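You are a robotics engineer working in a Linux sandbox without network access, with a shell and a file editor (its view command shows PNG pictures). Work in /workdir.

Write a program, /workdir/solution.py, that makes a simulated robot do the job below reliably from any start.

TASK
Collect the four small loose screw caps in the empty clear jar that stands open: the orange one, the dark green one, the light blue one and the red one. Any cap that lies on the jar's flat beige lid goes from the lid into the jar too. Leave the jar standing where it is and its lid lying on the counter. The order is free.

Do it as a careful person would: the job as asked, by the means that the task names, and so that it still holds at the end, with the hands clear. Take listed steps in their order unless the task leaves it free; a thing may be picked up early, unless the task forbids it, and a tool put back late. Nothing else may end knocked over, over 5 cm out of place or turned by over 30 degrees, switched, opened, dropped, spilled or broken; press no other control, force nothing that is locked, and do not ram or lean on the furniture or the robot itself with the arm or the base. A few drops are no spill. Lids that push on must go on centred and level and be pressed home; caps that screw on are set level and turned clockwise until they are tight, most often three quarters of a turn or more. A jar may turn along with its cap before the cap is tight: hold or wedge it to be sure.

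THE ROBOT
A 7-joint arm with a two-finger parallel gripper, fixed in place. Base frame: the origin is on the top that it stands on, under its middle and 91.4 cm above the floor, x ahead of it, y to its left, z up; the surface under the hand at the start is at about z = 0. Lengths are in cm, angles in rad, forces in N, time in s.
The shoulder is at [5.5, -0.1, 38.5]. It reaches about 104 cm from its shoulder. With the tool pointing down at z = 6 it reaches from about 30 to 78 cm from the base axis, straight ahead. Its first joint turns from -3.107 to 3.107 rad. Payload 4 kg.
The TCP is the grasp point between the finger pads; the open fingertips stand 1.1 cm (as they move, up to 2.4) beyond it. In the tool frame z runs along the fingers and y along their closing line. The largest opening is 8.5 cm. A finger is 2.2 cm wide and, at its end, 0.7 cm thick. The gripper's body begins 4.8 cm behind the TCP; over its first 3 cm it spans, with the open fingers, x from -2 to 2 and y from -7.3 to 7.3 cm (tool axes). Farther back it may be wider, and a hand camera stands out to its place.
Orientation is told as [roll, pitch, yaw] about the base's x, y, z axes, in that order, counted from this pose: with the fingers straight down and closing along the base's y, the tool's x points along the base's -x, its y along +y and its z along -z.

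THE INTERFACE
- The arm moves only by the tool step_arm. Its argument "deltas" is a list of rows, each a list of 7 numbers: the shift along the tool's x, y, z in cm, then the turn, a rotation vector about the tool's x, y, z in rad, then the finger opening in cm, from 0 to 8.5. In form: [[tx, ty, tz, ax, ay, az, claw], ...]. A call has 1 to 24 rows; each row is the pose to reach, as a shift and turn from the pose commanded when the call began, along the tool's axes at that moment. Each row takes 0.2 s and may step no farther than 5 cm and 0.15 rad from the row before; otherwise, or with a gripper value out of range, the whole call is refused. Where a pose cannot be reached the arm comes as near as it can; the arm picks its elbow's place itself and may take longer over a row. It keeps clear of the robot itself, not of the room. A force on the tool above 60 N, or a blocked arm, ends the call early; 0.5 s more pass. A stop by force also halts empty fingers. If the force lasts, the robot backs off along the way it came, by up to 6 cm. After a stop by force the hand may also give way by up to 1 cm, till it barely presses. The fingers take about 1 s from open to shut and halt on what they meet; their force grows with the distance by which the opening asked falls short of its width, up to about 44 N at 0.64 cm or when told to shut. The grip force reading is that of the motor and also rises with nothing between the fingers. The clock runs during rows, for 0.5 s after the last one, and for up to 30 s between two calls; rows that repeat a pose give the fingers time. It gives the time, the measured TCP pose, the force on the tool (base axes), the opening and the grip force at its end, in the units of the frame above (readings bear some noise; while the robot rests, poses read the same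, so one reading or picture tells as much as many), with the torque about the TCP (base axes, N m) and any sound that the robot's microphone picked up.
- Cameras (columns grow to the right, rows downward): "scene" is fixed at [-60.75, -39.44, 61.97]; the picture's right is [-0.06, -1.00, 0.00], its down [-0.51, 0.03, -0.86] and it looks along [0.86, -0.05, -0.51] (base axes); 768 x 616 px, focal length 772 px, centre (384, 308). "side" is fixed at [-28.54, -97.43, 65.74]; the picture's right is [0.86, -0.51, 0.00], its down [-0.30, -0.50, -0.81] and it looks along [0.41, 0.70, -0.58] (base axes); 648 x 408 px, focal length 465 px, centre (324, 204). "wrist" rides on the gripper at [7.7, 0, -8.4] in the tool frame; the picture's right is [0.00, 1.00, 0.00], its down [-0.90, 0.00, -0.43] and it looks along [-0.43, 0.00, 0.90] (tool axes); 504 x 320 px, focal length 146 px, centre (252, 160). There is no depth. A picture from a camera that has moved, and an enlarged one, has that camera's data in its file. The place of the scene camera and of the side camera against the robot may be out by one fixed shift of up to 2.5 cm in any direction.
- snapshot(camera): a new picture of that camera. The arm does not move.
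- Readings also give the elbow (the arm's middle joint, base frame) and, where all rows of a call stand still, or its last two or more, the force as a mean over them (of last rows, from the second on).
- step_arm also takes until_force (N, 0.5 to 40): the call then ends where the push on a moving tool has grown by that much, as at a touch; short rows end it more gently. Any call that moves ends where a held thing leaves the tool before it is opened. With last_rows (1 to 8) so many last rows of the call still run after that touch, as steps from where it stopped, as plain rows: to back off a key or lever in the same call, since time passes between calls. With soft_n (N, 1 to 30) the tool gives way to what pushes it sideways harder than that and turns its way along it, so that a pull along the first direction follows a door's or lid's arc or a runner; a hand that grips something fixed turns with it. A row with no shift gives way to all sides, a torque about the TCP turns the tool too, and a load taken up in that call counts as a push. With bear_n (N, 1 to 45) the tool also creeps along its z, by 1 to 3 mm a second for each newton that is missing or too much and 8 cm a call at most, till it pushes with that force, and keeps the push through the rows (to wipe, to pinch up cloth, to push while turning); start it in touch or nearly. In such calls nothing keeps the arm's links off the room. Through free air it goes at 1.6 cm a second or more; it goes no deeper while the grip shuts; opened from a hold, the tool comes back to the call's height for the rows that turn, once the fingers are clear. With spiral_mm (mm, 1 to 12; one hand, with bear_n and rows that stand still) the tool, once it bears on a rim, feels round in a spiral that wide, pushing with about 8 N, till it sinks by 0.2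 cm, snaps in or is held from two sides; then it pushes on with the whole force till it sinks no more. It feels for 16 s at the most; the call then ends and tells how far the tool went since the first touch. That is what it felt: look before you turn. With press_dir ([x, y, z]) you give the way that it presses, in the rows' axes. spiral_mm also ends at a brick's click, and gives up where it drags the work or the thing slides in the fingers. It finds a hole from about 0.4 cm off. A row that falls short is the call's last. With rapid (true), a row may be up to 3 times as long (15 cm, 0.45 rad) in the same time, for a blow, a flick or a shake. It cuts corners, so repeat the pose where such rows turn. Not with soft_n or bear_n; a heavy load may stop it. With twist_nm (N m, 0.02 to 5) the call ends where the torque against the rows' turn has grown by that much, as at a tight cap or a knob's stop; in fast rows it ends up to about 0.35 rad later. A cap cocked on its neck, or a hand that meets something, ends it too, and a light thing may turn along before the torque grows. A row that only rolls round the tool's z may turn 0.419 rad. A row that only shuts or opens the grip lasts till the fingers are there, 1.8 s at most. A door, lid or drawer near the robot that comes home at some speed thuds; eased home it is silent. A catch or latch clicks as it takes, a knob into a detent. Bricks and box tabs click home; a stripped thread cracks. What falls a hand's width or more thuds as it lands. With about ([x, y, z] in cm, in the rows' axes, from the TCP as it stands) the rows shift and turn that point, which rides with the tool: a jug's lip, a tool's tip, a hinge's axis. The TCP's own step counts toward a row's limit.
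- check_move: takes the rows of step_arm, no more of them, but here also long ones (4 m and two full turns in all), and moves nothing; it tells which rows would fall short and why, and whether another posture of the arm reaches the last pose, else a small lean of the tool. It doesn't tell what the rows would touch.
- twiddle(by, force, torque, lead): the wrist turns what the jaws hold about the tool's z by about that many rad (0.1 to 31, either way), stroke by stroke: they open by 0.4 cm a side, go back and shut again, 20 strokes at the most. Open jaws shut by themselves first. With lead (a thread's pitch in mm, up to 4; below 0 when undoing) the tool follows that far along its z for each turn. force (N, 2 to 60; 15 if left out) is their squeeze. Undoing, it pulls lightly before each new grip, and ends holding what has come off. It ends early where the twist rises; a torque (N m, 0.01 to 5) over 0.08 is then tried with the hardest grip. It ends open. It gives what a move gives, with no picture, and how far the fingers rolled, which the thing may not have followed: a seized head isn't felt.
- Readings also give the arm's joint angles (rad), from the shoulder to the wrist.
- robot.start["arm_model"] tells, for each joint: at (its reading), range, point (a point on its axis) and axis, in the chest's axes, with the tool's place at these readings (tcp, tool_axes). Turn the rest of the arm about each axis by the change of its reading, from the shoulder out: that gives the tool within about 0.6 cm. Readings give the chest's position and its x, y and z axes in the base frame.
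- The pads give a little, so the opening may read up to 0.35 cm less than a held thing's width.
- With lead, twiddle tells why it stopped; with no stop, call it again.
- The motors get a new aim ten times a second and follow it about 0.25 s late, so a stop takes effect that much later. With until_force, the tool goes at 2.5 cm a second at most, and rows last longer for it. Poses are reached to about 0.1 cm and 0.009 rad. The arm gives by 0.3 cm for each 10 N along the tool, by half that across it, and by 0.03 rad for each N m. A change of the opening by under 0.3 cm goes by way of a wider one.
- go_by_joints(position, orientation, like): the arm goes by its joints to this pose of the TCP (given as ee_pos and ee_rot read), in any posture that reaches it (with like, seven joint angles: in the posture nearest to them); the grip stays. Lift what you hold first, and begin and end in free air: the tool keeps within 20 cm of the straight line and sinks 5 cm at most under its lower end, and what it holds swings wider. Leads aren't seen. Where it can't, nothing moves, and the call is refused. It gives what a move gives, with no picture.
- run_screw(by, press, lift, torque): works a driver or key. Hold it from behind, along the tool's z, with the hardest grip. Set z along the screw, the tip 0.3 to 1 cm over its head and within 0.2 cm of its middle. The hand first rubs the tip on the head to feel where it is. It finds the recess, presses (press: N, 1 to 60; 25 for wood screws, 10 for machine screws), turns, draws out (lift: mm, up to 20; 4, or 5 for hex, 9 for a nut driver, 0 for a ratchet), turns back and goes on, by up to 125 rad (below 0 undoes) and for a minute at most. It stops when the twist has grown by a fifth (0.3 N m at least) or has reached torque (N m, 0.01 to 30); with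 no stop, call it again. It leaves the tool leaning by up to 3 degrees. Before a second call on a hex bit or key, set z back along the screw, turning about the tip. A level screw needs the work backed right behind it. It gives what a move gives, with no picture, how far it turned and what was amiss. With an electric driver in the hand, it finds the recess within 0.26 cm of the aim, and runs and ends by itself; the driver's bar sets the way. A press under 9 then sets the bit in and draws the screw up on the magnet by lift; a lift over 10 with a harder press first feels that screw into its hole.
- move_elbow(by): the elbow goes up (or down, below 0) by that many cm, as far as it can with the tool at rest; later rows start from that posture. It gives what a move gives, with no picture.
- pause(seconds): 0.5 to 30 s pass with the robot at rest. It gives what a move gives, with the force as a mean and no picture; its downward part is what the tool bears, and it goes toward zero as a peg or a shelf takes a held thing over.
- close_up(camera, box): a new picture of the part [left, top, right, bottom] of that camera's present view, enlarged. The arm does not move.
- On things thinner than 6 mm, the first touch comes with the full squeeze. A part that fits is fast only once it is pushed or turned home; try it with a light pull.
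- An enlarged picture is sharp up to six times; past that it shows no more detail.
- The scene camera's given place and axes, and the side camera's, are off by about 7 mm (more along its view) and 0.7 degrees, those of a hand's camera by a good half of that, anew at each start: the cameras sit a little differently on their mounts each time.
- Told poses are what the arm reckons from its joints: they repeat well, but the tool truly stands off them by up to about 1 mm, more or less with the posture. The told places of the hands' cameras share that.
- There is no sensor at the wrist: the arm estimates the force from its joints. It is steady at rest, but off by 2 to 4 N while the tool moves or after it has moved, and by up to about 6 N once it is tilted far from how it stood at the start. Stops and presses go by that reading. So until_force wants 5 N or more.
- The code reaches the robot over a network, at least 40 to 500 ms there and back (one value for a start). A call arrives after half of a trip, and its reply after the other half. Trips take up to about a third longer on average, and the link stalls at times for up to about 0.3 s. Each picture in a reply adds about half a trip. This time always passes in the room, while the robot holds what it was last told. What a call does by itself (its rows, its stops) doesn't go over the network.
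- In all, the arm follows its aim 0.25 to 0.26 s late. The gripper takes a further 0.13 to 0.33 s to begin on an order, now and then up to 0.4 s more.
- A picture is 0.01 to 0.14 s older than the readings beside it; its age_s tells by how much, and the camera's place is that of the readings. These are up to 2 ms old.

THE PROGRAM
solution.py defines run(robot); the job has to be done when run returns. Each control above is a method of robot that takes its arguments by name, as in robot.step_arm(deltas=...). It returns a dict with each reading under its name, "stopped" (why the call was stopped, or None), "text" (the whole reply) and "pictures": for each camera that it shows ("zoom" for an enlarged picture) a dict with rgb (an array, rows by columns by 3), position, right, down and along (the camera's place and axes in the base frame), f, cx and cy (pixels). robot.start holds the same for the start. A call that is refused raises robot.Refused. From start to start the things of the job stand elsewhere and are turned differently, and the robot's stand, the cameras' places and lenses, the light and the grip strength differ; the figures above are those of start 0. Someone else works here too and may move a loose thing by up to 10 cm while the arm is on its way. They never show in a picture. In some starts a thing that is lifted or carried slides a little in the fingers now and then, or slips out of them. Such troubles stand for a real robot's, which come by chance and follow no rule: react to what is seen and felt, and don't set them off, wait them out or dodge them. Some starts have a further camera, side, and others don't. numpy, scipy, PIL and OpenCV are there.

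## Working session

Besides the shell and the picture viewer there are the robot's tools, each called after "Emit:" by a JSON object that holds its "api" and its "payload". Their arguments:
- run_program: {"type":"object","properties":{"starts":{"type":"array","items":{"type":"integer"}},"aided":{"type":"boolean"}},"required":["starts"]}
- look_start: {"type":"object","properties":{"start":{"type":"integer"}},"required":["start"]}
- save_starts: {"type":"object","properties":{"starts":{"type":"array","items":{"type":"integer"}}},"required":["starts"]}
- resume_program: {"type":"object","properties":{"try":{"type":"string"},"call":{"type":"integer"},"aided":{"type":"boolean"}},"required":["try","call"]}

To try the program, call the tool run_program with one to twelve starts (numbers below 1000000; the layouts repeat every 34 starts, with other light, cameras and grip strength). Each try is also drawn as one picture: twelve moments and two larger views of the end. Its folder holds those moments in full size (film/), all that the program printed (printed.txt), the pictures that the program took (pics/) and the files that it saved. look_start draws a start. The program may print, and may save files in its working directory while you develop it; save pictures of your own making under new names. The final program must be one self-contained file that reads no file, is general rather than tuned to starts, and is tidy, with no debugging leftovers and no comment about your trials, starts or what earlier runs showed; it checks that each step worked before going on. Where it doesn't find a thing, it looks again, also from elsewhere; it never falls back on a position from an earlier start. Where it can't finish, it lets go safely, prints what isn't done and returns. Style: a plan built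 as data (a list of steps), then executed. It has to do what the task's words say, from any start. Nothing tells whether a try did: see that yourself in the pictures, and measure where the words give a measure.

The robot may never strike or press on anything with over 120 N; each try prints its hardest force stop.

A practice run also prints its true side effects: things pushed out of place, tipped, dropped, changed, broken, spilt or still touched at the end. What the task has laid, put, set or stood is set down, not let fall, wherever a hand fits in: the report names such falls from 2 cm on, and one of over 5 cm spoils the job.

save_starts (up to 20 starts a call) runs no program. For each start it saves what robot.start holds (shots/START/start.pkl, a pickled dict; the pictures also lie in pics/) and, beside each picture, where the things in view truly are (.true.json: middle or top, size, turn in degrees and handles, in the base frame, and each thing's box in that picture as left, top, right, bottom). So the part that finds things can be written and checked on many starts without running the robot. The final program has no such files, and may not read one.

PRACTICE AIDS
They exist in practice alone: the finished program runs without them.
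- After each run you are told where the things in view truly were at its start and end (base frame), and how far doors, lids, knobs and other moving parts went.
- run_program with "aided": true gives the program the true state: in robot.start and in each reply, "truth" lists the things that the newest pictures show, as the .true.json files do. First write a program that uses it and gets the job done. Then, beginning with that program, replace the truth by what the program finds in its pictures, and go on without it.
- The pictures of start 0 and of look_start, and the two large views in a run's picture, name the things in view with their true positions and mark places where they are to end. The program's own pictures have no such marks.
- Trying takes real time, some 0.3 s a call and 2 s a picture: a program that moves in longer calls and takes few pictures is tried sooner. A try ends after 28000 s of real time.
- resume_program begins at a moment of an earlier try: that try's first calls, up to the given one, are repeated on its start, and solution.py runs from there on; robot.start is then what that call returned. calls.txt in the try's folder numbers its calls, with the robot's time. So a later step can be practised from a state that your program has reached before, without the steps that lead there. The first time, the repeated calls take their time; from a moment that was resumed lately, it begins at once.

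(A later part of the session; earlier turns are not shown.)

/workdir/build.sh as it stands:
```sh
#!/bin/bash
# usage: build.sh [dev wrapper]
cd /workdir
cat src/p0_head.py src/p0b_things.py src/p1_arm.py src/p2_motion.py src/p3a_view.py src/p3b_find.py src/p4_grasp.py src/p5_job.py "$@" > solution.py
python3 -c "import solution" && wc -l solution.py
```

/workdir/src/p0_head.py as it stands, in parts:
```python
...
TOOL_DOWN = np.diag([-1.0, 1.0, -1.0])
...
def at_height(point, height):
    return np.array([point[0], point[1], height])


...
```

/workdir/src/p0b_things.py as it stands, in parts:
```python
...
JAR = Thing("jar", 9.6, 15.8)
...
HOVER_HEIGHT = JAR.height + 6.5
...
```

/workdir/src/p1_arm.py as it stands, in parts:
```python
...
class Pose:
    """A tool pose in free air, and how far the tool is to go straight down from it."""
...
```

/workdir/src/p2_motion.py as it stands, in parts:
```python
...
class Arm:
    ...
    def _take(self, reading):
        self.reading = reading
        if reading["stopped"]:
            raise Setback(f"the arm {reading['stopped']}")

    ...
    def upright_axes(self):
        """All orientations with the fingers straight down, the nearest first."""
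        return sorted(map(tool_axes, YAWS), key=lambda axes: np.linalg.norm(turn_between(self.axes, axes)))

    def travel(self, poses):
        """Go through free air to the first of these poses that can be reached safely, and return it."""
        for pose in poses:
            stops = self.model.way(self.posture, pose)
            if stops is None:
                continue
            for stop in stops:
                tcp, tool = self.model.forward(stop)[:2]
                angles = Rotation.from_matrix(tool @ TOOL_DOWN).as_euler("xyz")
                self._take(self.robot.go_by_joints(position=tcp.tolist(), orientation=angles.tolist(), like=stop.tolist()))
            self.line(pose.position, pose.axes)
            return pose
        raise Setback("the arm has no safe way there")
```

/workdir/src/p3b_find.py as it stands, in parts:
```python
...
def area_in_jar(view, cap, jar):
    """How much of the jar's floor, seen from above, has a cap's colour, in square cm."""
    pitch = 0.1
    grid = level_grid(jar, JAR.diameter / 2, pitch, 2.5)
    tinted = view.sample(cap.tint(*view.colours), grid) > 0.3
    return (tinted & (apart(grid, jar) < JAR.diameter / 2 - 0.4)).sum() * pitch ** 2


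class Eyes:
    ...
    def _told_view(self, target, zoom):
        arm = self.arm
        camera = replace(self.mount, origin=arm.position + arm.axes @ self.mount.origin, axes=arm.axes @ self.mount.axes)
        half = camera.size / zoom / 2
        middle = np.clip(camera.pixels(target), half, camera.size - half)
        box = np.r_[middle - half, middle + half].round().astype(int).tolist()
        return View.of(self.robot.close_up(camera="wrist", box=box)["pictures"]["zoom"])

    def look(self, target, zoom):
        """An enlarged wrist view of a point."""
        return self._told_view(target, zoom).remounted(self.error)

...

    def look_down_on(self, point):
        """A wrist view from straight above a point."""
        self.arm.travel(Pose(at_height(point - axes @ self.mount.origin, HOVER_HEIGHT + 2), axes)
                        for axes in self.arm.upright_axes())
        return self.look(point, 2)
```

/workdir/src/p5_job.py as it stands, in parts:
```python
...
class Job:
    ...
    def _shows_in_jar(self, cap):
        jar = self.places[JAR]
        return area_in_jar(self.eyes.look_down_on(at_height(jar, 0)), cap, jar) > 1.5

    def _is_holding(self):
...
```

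View /workdir/view/b.png

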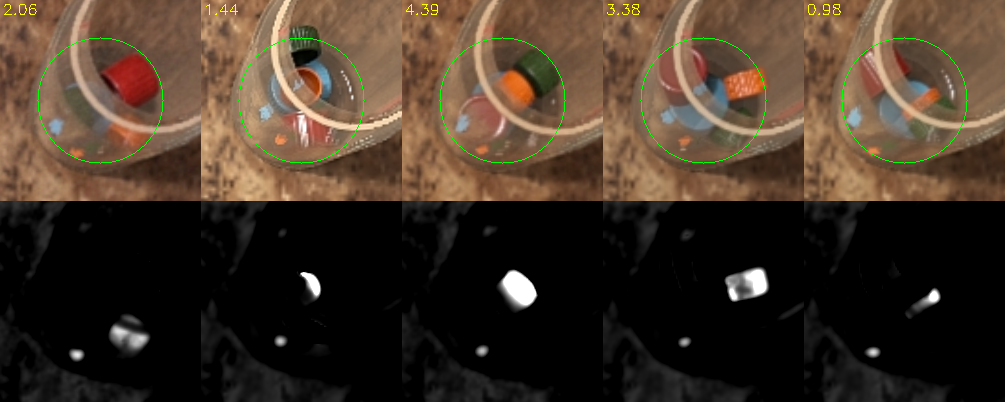

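```bash
cd /workdir; python3 - <<'EOF'
p='src/p5_job.py'
s=open(p).read()
s=s.replace('''        jar = self.places[JAR]
        return area_in_jar(self.eyes.look_down_on(at_height(jar, 0)), cap, jar) > 1.5
''','''        """Look in through the mouth, from straight above and then aslant, till a cap shows."""
        floor = at_height(self.places[JAR], 0)
        views = (self.eyes.look_down(floor + [x, y, 0], floor) for x, y in ((0, 0), (-5, 0), (0, 5), (5, 0), (0, -5)))
        return any(area_in_jar(view, cap, floor) > 0.8 for view in views)
''')
open(p,'w').write(s)
p='src/p3b_find.py'
s=open(p).read()
s=s.replace('''    def look_down_on(self, point):
        """A wrist view from straight above a point."""
        self.arm.travel(Pose(at_height(point - axes @ self.mount.origin, HOVER_HEIGHT + 2), axes)
                        for axes in self.arm.upright_axes())
        return self.look(point, 2)
''','''    def look_down(self, spot, target):
        """A wrist view of a target, with the camera straight above a spot."""
        self.arm.travel(Pose(at_height(spot - axes @ self.mount.origin, HOVER_HEIGHT + 2), axes)
                        for axes in self.arm.upright_axes())
        return self.look(target, 2)
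''')
s=s.replace('''        arm = self.arm
        camera = replace(self.mount, origin=arm.position + arm.axes @ self.mount.origin, axes=arm.axes @ self.mount.axes)
''','''        tcp, tool = self.arm.position, self.arm.axes
        camera = replace(self.mount, origin=tcp + tool @ self.mount.origin, axes=tool @ self.mount.axes)
''')
open(p,'w').write(s)
p='src/p2_motion.py'
s=open(p).read()
s=s.replace('''                angles = Rotation.from_matrix(tool @ TOOL_DOWN).as_euler("xyz")
                self._take(self.robot.go_by_joints(position=tcp.tolist(), orientation=angles.tolist(), like=stop.tolist()))
''','''                angles = Rotation.from_matrix(tool @ TOOL_DOWN).as_euler("xyz").tolist()
                self._take(self.robot.go_by_joints(position=tcp.tolist(), orientation=angles, like=stop.tolist()))
''')
open(p,'w').write(s)
EOF
./build.sh
```

```text
848 solution.py
```

Emit:
{"api": "run_program", "payload": {"starts": [100,101,102,103]}}

```text
start 100: the program ran to its end; ended at 131 s after 77 calls; force stops 0; side effects: none; picture: runs/010_start100/film.png
truly, at the start (base frame, cm): orange bottle cap middle [3.0, -37.0, 2.3], turned -90.0 degrees; clear jar middle [1.0, -52.0, 7.9], turned -90.0 degrees; lid middle [3.0, -33.2, 2.3], turned -90.0 degrees; lid middle [-6.0, -42.0, 0.9], turned -90.0 degrees; lid middle [0.0, -64.0, 1.4], turned -90.0 degrees; lid middle [3.0, -35.0, 0.8], turned -90.0 degrees
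truly, at the end (base frame, cm): orange bottle cap middle [2.8, -54.2, 3.3], turned -131.0 degrees; clear jar middle [1.0, -52.0, 7.9], turned -90.0 degrees; lid middle [3.0, -50.4, 2.9], turned -27.0 degrees; lid middle [1.1, -52.0, 1.3], turned -80.0 degrees; lid middle [-0.9, -53.1, 3.3], turned -90.0 degrees; kitchen scale tare button middle [14.4, -62.5, 1.9], slid to -0.0 (shut 0.0, open 0.2); slice of bread middle [16.9, -77.0, 1.9]; kitchen scale middle [23.0, -57.0, 0.9], turned -90.0 degrees; bread board middle [17.0, -77.0, 0.6], turned -90.0 degrees; lid middle [3.0, -35.0, 0.7], turned -90.0 degrees
truly, parts that move: kettle lid turns from 0 (shut) to 82 (open) degrees: -0 at the start, -0 to -0 on the way, -0 at the end; kettle switch turns from 0 (shut) to 14 (open) degrees: 0 at the start, 0 to 0 on the way, 0 at the end; kitchen scale tare button slides from 0 (shut) to 2 (open) mm: -0 at the start, -0 to -0 on the way, -0 at the end; toaster cancel button slides from 0 (shut) to 2 (open) mm: -0 at the start, -0 to -0 on the way, -0 at the end; toaster browning dial turns from 0 (shut) to 250 (open) degrees: 100 at the start, 100 to 100 on the way, 100 at the end; plate drawer slides from 0 (shut) to 450 (open) mm: 0 at the start, 0 to 0 on the way, 0 at the end
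All four caps are in the jar.

start 101: the program ran to its end; ended at 147 s after 77 calls; force stops 0; side effects: none; picture: runs/010_start101/film.png
truly, at the start (base frame, cm): orange bottle cap middle [3.0, -37.0, 2.3], turned -90.0 degrees; clear jar middle [1.0, -52.0, 7.9], turned -90.0 degrees; lid middle [3.0, -33.2, 2.3], turned -90.0 degrees; lid middle [-6.0, -42.0, 0.9], turned -90.0 degrees; lid middle [0.0, -64.0, 1.4], turned -90.0 degrees; lid middle [3.0, -35.0, 0.8], turned -90.0 degrees; kettle lid middle [33.0, -28.6, 21.5], turned to -0.0 degrees (shut 0.0, open 82.0); kitchen scale tare button middle [14.4, -62.5, 1.9], slid to -0.0 (shut 0.0, open 0.2); kettle switch middle [23.3, -33.8, 3.8], turned to 0.0 degrees (shut 0.0, open 14.0); kitchen scale middle [23.0, -57.0, 0.9], turned -90.0 degrees
truly, at the end (base frame, cm): orange bottle cap middle [1.4, -52.5, 7.4], turned -92.0 degrees; clear jar middle [1.0, -52.0, 7.9], turned -90.0 degrees; lid middle [2.1, -52.2, 5.8], turned -81.0 degrees; lid middle [0.9, -52.1, 1.3], turned -90.0 degrees; lid middle [1.3, -52.2, 3.6], turned -97.0 degrees; kitchen scale tare button middle [14.4, -62.5, 1.9], slid to -0.0 (shut 0.0, open 0.2); slice of bread middle [16.9, -77.0, 1.9]; kitchen scale middle [23.0, -57.0, 0.9], turned -90.0 degrees; bread board middle [17.0, -77.0, 0.6], turned -90.0 degrees; lid middle [3.0, -35.0, 0.7], turned -90.0 degrees
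truly, parts that move: kettle lid turns from 0 (shut) to 82 (open) degrees: -0 at the start, -0 to -0 on the way, -0 at the end; kitchen scale tare button slides from 0 (shut) to 2 (open) mm: -0 at the start, -0 to -0 on the way, -0 at the end; kettle switch turns from 0 (shut) to 14 (open) degrees: 0 at the start, 0 to 0 on the way, 0 at the end; toaster cancel button slides from 0 (shut) to 2 (open) mm: -0 at the start, -0 to -0 on the way, -0 at the end; toaster browning dial turns from 0 (shut) to 250 (open) degrees: 100 at the start, 100 to 100 on the way, 100 at the end; plate drawer slides from 0 (shut) to 450 (open) mm: 0 at the start, 0 to 0 on the way, 0 at the end
All four caps are in the jar.

start 102: the program ran to its end; ended at 135 s after 77 calls; force stops 0; side effects: none; picture: runs/010_start102/film.png
truly, at the start (base frame, cm): orange bottle cap middle [3.0, -37.0, 2.3], turned -90.0 degrees; clear jar middle [1.0, -52.0, 7.9], turned -90.0 degrees; lid middle [3.0, -33.2, 2.3], turned -90.0 degrees; lid middle [-6.0, -42.0, 0.9], turned -90.0 degrees; lid middle [0.0, -64.0, 1.4], turned -90.0 degrees; kettle lid middle [33.0, -28.6, 21.5], turned to -0.0 degrees (shut 0.0, open 82.0); lid middle [3.0, -35.0, 0.8], turned -90.0 degrees; lid middle [41.5, -50.0, 15.4], turned -90.0 degrees; kitchen scale tare button middle [14.4, -62.5, 1.9], slid to -0.0 (shut 0.0, open 0.2); kettle switch middle [23.3, -33.8, 3.8], turned to 0.0 degrees (shut 0.0, open 14.0); kitchen scale middle [23.0, -57.0, 0.9], turned -90.0 degrees; kettle middle [33.0, -31.4, 11.4], turned -90.0 degrees
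truly, at the end (base frame, cm): orange bottle cap middle [1.0, -52.2, 3.7], turned -96.0 degrees; clear jar middle [1.0, -52.0, 7.9], turned -90.0 degrees; lid middle [-1.4, -51.5, 3.8], turned -132.0 degrees; lid middle [-0.2, -51.9, 1.3], turned -88.0 degrees; lid middle [3.5, -52.4, 2.2], turned -94.0 degrees; kitchen scale tare button middle [14.4, -62.5, 1.9], slid to -0.0 (shut 0.0, open 0.2); slice of bread middle [16.9, -77.0, 1.9]; kitchen scale middle [23.0, -57.0, 0.9], turned -90.0 degrees; bread board middle [17.0, -77.0, 0.6], turned -90.0 degrees; lid middle [3.0, -35.0, 0.7], turned -90.0 degrees
truly, parts that move: kettle lid turns from 0 (shut) to 82 (open) degrees: -0 at the start, -0 to -0 on the way, -0 at the end; kitchen scale tare button slides from 0 (shut) to 2 (open) mm: -0 at the start, -0 to -0 on the way, -0 at the end; kettle switch turns from 0 (shut) to 14 (open) degrees: 0 at the start, 0 to 0 on the way, 0 at the end; toaster browning dial turns from 0 (shut) to 250 (open) degrees: 100 at the start, 100 to 100 on the way, 100 at the end; toaster cancel button slides from 0 (shut) to 2 (open) mm: -0 at the start, -0 to -0 on the way, -0 at the end; plate drawer slides from 0 (shut) to 450 (open) mm: 0 at the start, 0 to 0 on the way, 0 at the end
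All four caps are in the jar.

start 103: the program ran to its end; ended at 145 s after 77 calls; force stops 0; side effects: none; picture: runs/010_start103/film.png
truly, at the start (base frame, cm): orange bottle cap middle [3.0, -32.0, 2.3], turned -90.0 degrees; clear jar middle [1.0, -47.0, 7.9], turned -90.0 degrees; lid middle [3.0, -28.2, 2.3], turned -90.0 degrees; lid middle [-6.0, -37.0, 0.9], turned -90.0 degrees; lid middle [0.0, -59.0, 1.4], turned -90.0 degrees; kettle lid middle [33.0, -23.6, 21.5], turned to -0.0 degrees (shut 0.0, open 82.0); kettle switch middle [23.3, -28.8, 3.8], turned to 0.0 degrees (shut 0.0, open 14.0); kettle middle [33.0, -26.4, 11.4], turned -90.0 degrees; lid middle [41.5, -45.0, 15.4], turned -90.0 degrees; lid middle [3.0, -30.0, 0.8], turned -90.0 degrees; kitchen scale middle [23.0, -52.0, 0.9], turned -90.0 degrees; jar of rice middle [41.5, -45.0, 7.9], turned -90.0 degrees; kettle base middle [33.0, -23.2, 1.2], turned -90.0 degrees; kitchen scale tare button middle [14.4, -57.5, 1.9], slid to -0.0 (shut 0.0, open 0.2); kettle base plug middle [48.8, -14.0, 21.6], turned -90.0 degrees; oil bottle middle [40.8, -56.0, 10.9], turned -65.0 degrees
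truly, at the end (base frame, cm): orange bottle cap middle [1.0, -47.1, 5.8], turned -95.0 degrees; clear jar middle [1.0, -47.0, 7.9], turned -90.0 degrees; lid middle [3.9, -46.5, 2.0], turned -81.0 degrees; lid middle [0.9, -46.9, 1.3], turned -88.0 degrees; lid middle [1.4, -47.1, 3.6], turned -98.0 degrees; kitchen scale tare button middle [14.4, -57.5, 1.9], slid to -0.0 (shut 0.0, open 0.2); slice of bread middle [16.9, -72.0, 1.9]; kitchen scale middle [23.0, -52.0, 0.9], turned -90.0 degrees; bread board middle [17.0, -72.0, 0.6], turned -90.0 degrees; lid middle [3.0, -30.0, 0.7], turned -90.0 degrees; lid middle [41.5, -45.0, 15.4], turned -90.0 degrees
truly, parts that move: kettle lid turns from 0 (shut) to 82 (open) degrees: -0 at the start, -0 to -0 on the way, -0 at the end; kettle switch turns from 0 (shut) to 14 (open) degrees: 0 at the start, 0 to 0 on the way, 0 at the end; kitchen scale tare button slides from 0 (shut) to 2 (open) mm: -0 at the start, -0 to -0 on the way, -0 at the end; toaster cancel button slides from 0 (shut) to 2 (open) mm: -0 at the start, -0 to -0 on the way, -0 at the end; toaster browning dial turns from 0 (shut) to 250 (open) degrees: 100 at the start, 100 to 100 on the way, 100 at the end; plate drawer slides from 0 (shut) to 450 (open) mm: 0 at the start, 0 to 0 on the way, 0 at the end
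All four caps are in the jar.
```

```bash
cd /workdir; ls; ls runs | tail -20; wc -l solution.py; cat build.sh
```

```text
build.sh
data.py
dev_collect.py
explore1.py
handview.py
head0.py
kin0.py
lib0.py
parts.py
pics
runs
sheet.py
shots
show.py
solution.py
src
start0
t_band.py
t_cal.py
t_col.py
t_det.py
t_injar.py
t_injar2.py
t_injar3.py
t_jar.py
t_route.py
t_scene.py
t_seq.py
view
008_start0
008_start10
008_start2
008_start9
009_start11
009_start12
009_start13
009_start14
009_start16
009_start3
009_start39
009_start4
009_start5
009_start6
009_start7
009_start8
010_start100
010_start101
010_start102
010_start103
848 solution.py
#!/bin/bash
# usage: build.sh [dev wrapper]
cd /workdir
cat src/p0_head.py src/p0b_things.py src/p1_arm.py src/p2_motion.py src/p3a_view.py src/p3b_find.py src/p4_grasp.py src/p5_job.py "$@" > solution.py
python3 -c "import solution" && wc -l solution.py
```

```bash
cd /workdir; sed -n 1,430p solution.py
```

```text
"""Collect four loose screw caps in the open clear jar.

Lengths are in cm, angles in rad and forces in N, in the robot's base frame.
"""
from collections import Counter, defaultdict
from contextlib import suppress
from dataclasses import dataclass, replace
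from functools import cached_property
from itertools import combinations
from typing import Callable

import cv2
import numpy as np
from scipy.optimize import least_squares
from scipy.spatial.transform import Rotation

INF = 1e3
UP = np.array([0.0, 0.0, 1.0])
TOOL_DOWN = np.diag([-1.0, 1.0, -1.0])
YAWS = np.radians(np.arange(-180, 180, 15))


class Setback(Exception):
    """A step did not work; the message tells what was seen or felt."""


def turn(rotvec):
    return Rotation.from_rotvec(rotvec).as_matrix()


def turn_between(start, end):
    """The rotation vector, in base axes, that takes one orientation to another."""
    return Rotation.from_matrix(end @ start.T).as_rotvec()


def tool_axes(yaw, lean=0.0):
    """Fingers down, turned by yaw, the wrist leaning toward the camera's side."""
    return turn([0, 0, yaw]) @ turn([0, -lean, 0]) @ TOOL_DOWN


def at_height(point, height):
    return np.array([point[0], point[1], height])


def apart(a, b):
    """The level distance between points."""
    return np.linalg.norm((a - b)[..., :2], axis=-1)


def box_distance(points, low, high):
    """Signed distance of points from an axis-aligned box."""
    out = np.maximum(np.asarray(low) - points, points - np.asarray(high))
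    return np.linalg.norm(np.maximum(out, 0), axis=-1) + np.minimum(out.max(-1), 0)



# ---------------------------------------------------------------- the things

@dataclass(frozen=True)
class Thing:
    """An upright cylinder; a cap also has a tint.

    A tint scores a colour from about 0, for the counter and for greys, to about 1, for the cap.
    It is given how much redder, bluer and lighter than the counter the colour is, in log units.
    """
    name: str
    diameter: float
    height: float
    tint: Callable = None


def blue_tint(red, blue, light):
    return np.minimum(-2.5 * red - 0.8, 3 * blue - 0.2)


def red_tint(red, blue, light):
    return np.minimum(red + blue, 2 * red)


def green_tint(red, blue, light):
    return np.minimum.reduce([-1.2 * (red + blue), -1.8 * red, 0.6 - 2 * blue])


def orange_tint(red, blue, light):
    return np.minimum(red - blue + 0.4 * light, 0.7 - 3 * (red + blue))


JAR = Thing("jar", 9.6, 15.8)
RING_RADIUS, RING_HEIGHT = 3.92, 14.55  # the pale ring that shows in the jar's neck

# The widest goes in first, so that no cap hides a later one in the jar.
CAPS = (Thing("light blue cap", 4.2, 1.8, blue_tint), Thing("red cap", 3.6, 2.8, red_tint),
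        Thing("dark green cap", 3.2, 1.6, green_tint), Thing("orange cap", 2.7, 1.6, orange_tint))

HOVER_HEIGHT = JAR.height + 6.5
SURVEY_HEIGHT = 32.0

# ---------------------------------------------------------------- the arm

# The fixed work cell as boxes (low corner, high corner).
CUPBOARDS = ((17, -INF, 68.5), (INF, INF, INF))
BACK_WALL = ((49.5, -INF, -INF), (INF, INF, INF))
APPLIANCE_ROW = ((21, -INF, -INF), (INF, INF, 25))
STAND = ((-14, -14, -INF), (14, INF, 13))
MAST = ((-12, 10, -INF), (2, INF, INF))
COUNTER = ((-INF, -INF, -INF), (INF, INF, 17))
FURNITURE = (CUPBOARDS, BACK_WALL, APPLIANCE_ROW, STAND, MAST)
ROOM = FURNITURE + (COUNTER,)
WORKTOP = ((-25, -90, -INF), (21, -14, INF))  # the free part of the counter
WORKTOP_MIDDLE = np.mean(WORKTOP, 0)

# Balls that cover the arm: (from joint, to joint, part of the way, shift along the hinge, radius).
LINK_BALLS = ((1, 3, 0.75, 0, 6.0), (3, 3, 0, 2.5, 5.2), (3, 3, 0, -2.5, 5.2), (3, 5, 0.3, 0, 6.0),
              (3, 5, 0.65, 0, 5.0), (5, 5, 0, 1.5, 4.5), (5, 5, 0, -1.5, 4.5))
ROOM_MARGIN, ROOM_COMFORT = 2.5, 10.0
JOINT_MARGIN, JOINT_COMFORT = 0.06, 0.5


@dataclass
class Pose:
    """A tool pose in free air, and how far the tool is to go straight down from it."""
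    position: np.ndarray
    axes: np.ndarray
    dip: float = 0.0


class Kinematics:
    """The arm's geometry, its distance from the room and its ways of moving."""

    def __init__(self, start):
        model = start["arm_model"]
        chest = np.array(start["chest axes"]).T
        origin = np.array(start["chest position"])
        self.zero = np.array(model["at"])
        self.low, self.high = np.array(model["range"]).T
        self.points = np.array(model["point"]) @ chest.T + origin
        axes = np.array(model["axis"]) @ chest.T
        self.axes = axes / np.linalg.norm(axes, axis=1, keepdims=True)
        self.crosses = np.cross(np.eye(3), self.axes[:, None])
        self.tcp = chest @ model["tcp"] + origin
        self.tool = chest @ np.array(model["tool_axes"]).T
        shoulder, elbow, wrist = self.points[[1, 3, 5]]
        self.wrist = self.tool.T @ (wrist - self.tcp)
        self.reach = np.linalg.norm(elbow - shoulder) + np.linalg.norm(wrist - elbow)

    def forward(self, q):
        """TCP, tool axes, joint points and joint axes of one posture or many."""
        angles = (np.asarray(q) - self.zero)[..., None, None]
        turns = np.eye(3) + np.sin(angles) * self.crosses + (1 - np.cos(angles)) * (self.crosses @ self.crosses)
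        rot = np.broadcast_to(np.eye(3), turns.shape[:-3] + (3, 3))
        shift = np.zeros(3)
        points, axes = [], []
        for i, point in enumerate(self.points):
            points.append(rot @ point + shift)
            axes.append(rot @ self.axes[i])
            rot = rot @ turns[..., i, :, :]
            shift = points[-1] - rot @ point
        return rot @ self.tcp + shift, rot @ self.tool, np.stack(points, -2), np.stack(axes, -2)

    @staticmethod
    def room_gaps(joints, hinges):
        """The distance of each link ball from each box of the room."""
        a, b, part, shift, radius = map(np.array, zip(*LINK_BALLS))
        balls = joints[..., a, :] + part[:, None] * (joints[..., b, :] - joints[..., a, :])
        balls = balls + shift[:, None] * hinges[..., b, :]
        return np.concatenate([box_distance(balls, *box) - radius for box in ROOM], -1)

    def joint_gaps(self, q):
        return np.minimum(q - self.low, self.high - q)

    def is_free(self, start, path):
        """Whether a path keeps off the room and the joints' ends, or gets no nearer."""
        room = np.minimum(self.room_gaps(*self.forward(start)[2:]) - 0.2, ROOM_MARGIN)
        ends = np.minimum(self.joint_gaps(start) - 0.005, JOINT_MARGIN)
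        return bool((self.room_gaps(*self.forward(path)[2:]) > room).all() and (self.joint_gaps(path) > ends).all())

    def line_poses(self, q, position, axes, spin, step):
        """Tool poses on the straight way to a pose, with an extra spin about the vertical."""
        start, tool = self.forward(q)[:2]
        twist = turn_between(tool, axes)
        count = int(max(np.linalg.norm(position - start), 15 * np.linalg.norm(twist + spin * UP)) / step) + 3
        return [(start + part * (position - start), turn(part * spin * UP) @ turn(part * twist) @ tool)
                for part in np.linspace(0, 1, count)]

    def after_line(self, start, position, axes):
        """The posture in which step_arm ends a straight move, or None if that move is unsafe.

        The arm follows such a move with the least joint motion.
        """
        path = [start]
        for point, tool in self.line_poses(start, position, axes, 0.0, 1.0)[1:]:
            tcp, now, joints, hinges = self.forward(path[-1])
            jacobian = np.vstack([np.cross(hinges, tcp - joints).T, hinges.T])
            path.append(path[-1] + np.linalg.pinv(jacobian) @ np.r_[point - tcp, turn_between(now, tool)])
        path = np.array(path)
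        smooth = np.abs(np.diff(path, axis=0)).max() < 0.25
        return path[-1] if smooth and self.is_free(start, path) else None

    def eased(self, seed, position, axes):
        """The posture near seed for a tool pose that has most room; the tool yields to furniture."""
        def misfit(q):
            tcp, tool, joints, hinges = self.forward(q)
            room, ends = self.room_gaps(joints, hinges), self.joint_gaps(q)
            return np.r_[tcp - position, 60 * turn_between(axes, tool), 0.15 * (q - seed),
                         4 * np.maximum(ROOM_MARGIN + 0.8 - room, 0), 0.02 * np.maximum(ROOM_COMFORT - room, 0),
                         100 * np.maximum(2 * JOINT_MARGIN - ends, 0), 0.3 * np.maximum(JOINT_COMFORT - ends, 0)]

        return least_squares(misfit, seed, method="lm", ftol=1e-4, max_nfev=400).x

    def _is_direct(self, a, b):
        """Whether the joints can go straight from a to b with the tool near its own straight way."""
        parts = np.linspace(0, 1, 25)[:, None]
        path = a + parts * (b - a)
        tcp, tool = self.forward(path)[:2]
        straying = np.linalg.norm(tcp - (tcp[0] + parts * (tcp[-1] - tcp[0])), axis=1).max()
        sagging = min(tcp[0, 2], tcp[-1, 2]) - tcp[:, 2].min()
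        tipping = tool[:, 2, 2].max() - max(tool[0, 2, 2], tool[-1, 2, 2])
        return straying < 3 and sagging < 1 and tipping < 0.02 and self.is_free(a, path)

    def route(self, start, position, axes, spin=0.0):
        """A few postures for go_by_joints that lead safely to a tool pose, or None.

        An arm that stands too near the furniture first backs straight away from it.
        """
        stops = []
        tcp, tool, joints, hinges = self.forward(start)
        if self.room_gaps(joints, hinges).min() < ROOM_MARGIN - 0.5:
            start = self.eased(start, tcp, tool)
            stops.append(start)
        dense = [start]
        for pose in self.line_poses(start, position, axes, spin, 4.0):
            dense.append(self.eased(dense[-1], *pose))
        tcp, tool = self.forward(dense[-1])[:2]
        if np.linalg.norm(tcp - position) > 0.3 or np.linalg.norm(turn_between(tool, axes)) > 0.02:
            return None
        at = 0
        while at < len(dense) - 1:
            at = next((k for k in range(len(dense) - 1, at, -1) if self._is_direct(dense[at], dense[k])), None)
            if at is None:
                return None
            stops.append(dense[at])
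        return stops


    def way(self, start, pose):
        """The postures to pass by joints before a straight move to a pose, or None if no way is safe."""
        def goes_straight(q):
            q = self.after_line(q, pose.position, pose.axes)
            return q is not None and self.after_line(q, pose.position - pose.dip * UP, pose.axes) is not None

        if np.linalg.norm(pose.position + pose.axes @ self.wrist - self.points[1]) > self.reach:
            return None
        if goes_straight(start):
            return []
        routes = (self.route(start, pose.position, pose.axes, spin) for spin in (0, 2 * np.pi, -2 * np.pi))
        return next((stops for stops in routes if stops and goes_straight(stops[-1])), None)


TRAVEL_STEP, TURN_STEP, MAX_ROWS = 3.0, 0.12, 24
TOUCH_FORCE = 7.0
FULL_OPENING = 8.5


class Arm:
    """Moves the tool and the fingers, and keeps the newest readings."""

    def __init__(self, robot):
        self.robot = robot
        self.model = Kinematics(robot.start)
        self.reading = robot.start
        self.claw = FULL_OPENING

    @property
    def position(self):
        return np.array(self.reading["ee_pos"])

    @property
    def axes(self):
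        return Rotation.from_euler("xyz", self.reading["ee_rot"]).as_matrix() @ TOOL_DOWN

    @property
    def posture(self):
        return np.array(self.reading["joint angles"])

    @property
    def opening(self):
        return self.reading["opening"]

    def _take(self, reading):
        self.reading = reading
        if reading["stopped"]:
            raise Setback(f"the arm {reading['stopped']}")

    def grip(self, opening):
        self.claw = float(np.clip(opening, 0, FULL_OPENING))
        self._take(self.robot.step_arm(deltas=[[0, 0, 0, 0, 0, 0, self.claw]] * 3))

    def line(self, position, axes, feel=False):
        """Move straight to a pose; with feel, go slowly and stop at a touch."""
        guard = {"until_force": TOUCH_FORCE} if feel else {}
        while True:
            shift = self.axes.T @ (position - self.position)
            twist = self.axes.T @ turn_between(self.axes, axes)
            count = 1 + int(max(np.linalg.norm(shift) / TRAVEL_STEP, np.linalg.norm(twist) / TURN_STEP))
            parts = np.arange(1, min(count, MAX_ROWS) + 1) / count
            rows = [(part * np.r_[shift, twist]).tolist() + [self.claw] for part in parts]
            self._take(self.robot.step_arm(deltas=rows, **guard))
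            if count <= MAX_ROWS:
                break
        if np.linalg.norm(position - self.position) > 0.8:
            raise Setback("the arm fell short of its pose")

    def rise(self, height):
        if self.position[2] < height - 0.5:
            self.line(at_height(self.position, height), self.axes)

    def upright_axes(self):
        """All orientations with the fingers straight down, the nearest first."""
        return sorted(map(tool_axes, YAWS), key=lambda axes: np.linalg.norm(turn_between(self.axes, axes)))

    def travel(self, poses):
        """Go through free air to the first of these poses that can be reached safely, and return it."""
        for pose in poses:
            stops = self.model.way(self.posture, pose)
            if stops is None:
                continue
            for stop in stops:
                tcp, tool = self.model.forward(stop)[:2]
                angles = Rotation.from_matrix(tool @ TOOL_DOWN).as_euler("xyz").tolist()
                self._take(self.robot.go_by_joints(position=tcp.tolist(), orientation=angles, like=stop.tolist()))
            self.line(pose.position, pose.axes)
            return pose
        raise Setback("the arm has no safe way there")


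# ---------------------------------------------------------------- pictures

def on_worktop(points):
    return box_distance(points, *WORKTOP) < 0


@dataclass
class View:
    """A picture with its camera: place, axes (right, down, along as columns) and lens matrix."""
    rgb: np.ndarray
    origin: np.ndarray
    axes: np.ndarray
    lens: np.ndarray

    @classmethod
    def of(cls, picture):
        axes = np.column_stack([picture["right"], picture["down"], picture["along"]])
        lens = np.array([[picture["f"], 0, picture["cx"] - 0.5], [0, picture["f"], picture["cy"] - 0.5], [0, 0, 1]])
        return cls(picture["rgb"], np.array(picture["position"]), axes, lens)

    @property
    def size(self):
        return np.array(self.rgb.shape[1::-1])

    def remounted(self, error):
        """The same view with the camera shifted and turned, along and about its own axes."""
        return replace(self, origin=self.origin + self.axes @ error[:3], axes=self.axes @ turn(error[3:]))

    def pixels(self, points):
        seen = (points - self.origin) @ self.axes @ self.lens.T
        return seen[..., :2] / np.maximum(seen[..., 2:], 1e-3)

    def rays(self, pixels):
        rays = np.insert(np.asarray(pixels, float), 2, 1.0, axis=-1) @ np.linalg.inv(self.lens).T @ self.axes.T
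        return rays / np.linalg.norm(rays, axis=-1, keepdims=True)

    def on_level(self, pixels, height):
        rays = self.rays(pixels)
        return self.origin + rays * (height - self.origin[2]) / np.minimum(rays[..., 2:], -1e-3)

    def sample(self, image, points):
        """The values of an image of this view at a grid of points in the room; 0 outside of it."""
        pixels = self.pixels(points).reshape(len(points), -1, 2).astype(np.float32)
        return cv2.remap(image, pixels, None, cv2.INTER_LINEAR).reshape(points.shape[:-1] + image.shape[2:])

    @cached_property
    def lightness(self):
        return np.log(self.rgb.mean(-1, dtype=np.float32) + 10)

    @cached_property
    def colours(self):
        """How much redder, bluer and lighter than the counter each pixel is, whatever the light."""
        rgb = cv2.GaussianBlur(self.rgb.astype(np.float32), None, 0.8) + 4
        pixels = np.dstack(np.meshgrid(*map(np.arange, self.size)))[::4, ::4]
        counter = on_worktop(self.on_level(pixels, 0.0))
        spots = rgb[::4, ::4][counter] if counter.any() else rgb.reshape(-1, 3)
        red, green, blue = np.moveaxis(np.log(rgb / np.median(spots, axis=0)), -1, 0)
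        return red - green, blue - green, (red + green + blue) / 3


def level_grid(centre, reach, pitch, height):
    """A square grid of points on a level."""
    steps = np.arange(-reach, reach + pitch / 2, pitch)
    x, y = np.meshgrid(centre[0] + steps, centre[1] + steps)
    return np.dstack([x, y, np.full_like(x, height)])


def counter_matches(first, second, centre):
    """Pixels of two views that show the same specks of the counter."""
    reach, pitch = 25.0, 0.125
    grid = level_grid(centre, reach, pitch, 0.0)
    maps, shared = [], True
    for view in first, second:
        plan = view.sample(view.lightness, grid)
        specks = cv2.GaussianBlur(plan, None, 1) - cv2.GaussianBlur(plan, None, 6)
        maps.append(np.clip(128 + 300 * specks, 0, 255).astype(np.uint8))
        shared &= cv2.erode(plan, np.ones((31, 31))) > 0
    start = cv2.goodFeaturesToTrack(maps[0], 300, 0.01, 10, mask=shared.astype(np.uint8))
    if start is None:
        return np.zeros((2, 0, 2))
    end, found, _ = cv2.calcOpticalFlowPyrLK(maps[0], maps[1], start, None, maxLevel=2)
    back = cv2.calcOpticalFlowPyrLK(maps[1], maps[0], end, None, maxLevel=2)[0]
    good = (found > 0) & (np.linalg.norm(back - start, axis=-1) < 0.5)
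    return [view.pixels(grid[0, 0] + pitch * np.insert(spots[good], 2, 0, axis=1))
            for view, spots in ((first, start), (second, end))]


def mount_error(pairs):
    """How the wrist camera sits off its told place: the error that makes pairs of views agree on the counter."""
    usual = np.array([0.4] * 3 + [0.007] * 3)

    def misfit(error, tolerance):
        gaps = [np.subtract(*(view.remounted(error).on_level(spots, 0.0) for view, spots in zip(*match))).ravel()
                for match in pairs]
        return np.concatenate(gaps + [tolerance * error / usual])
```

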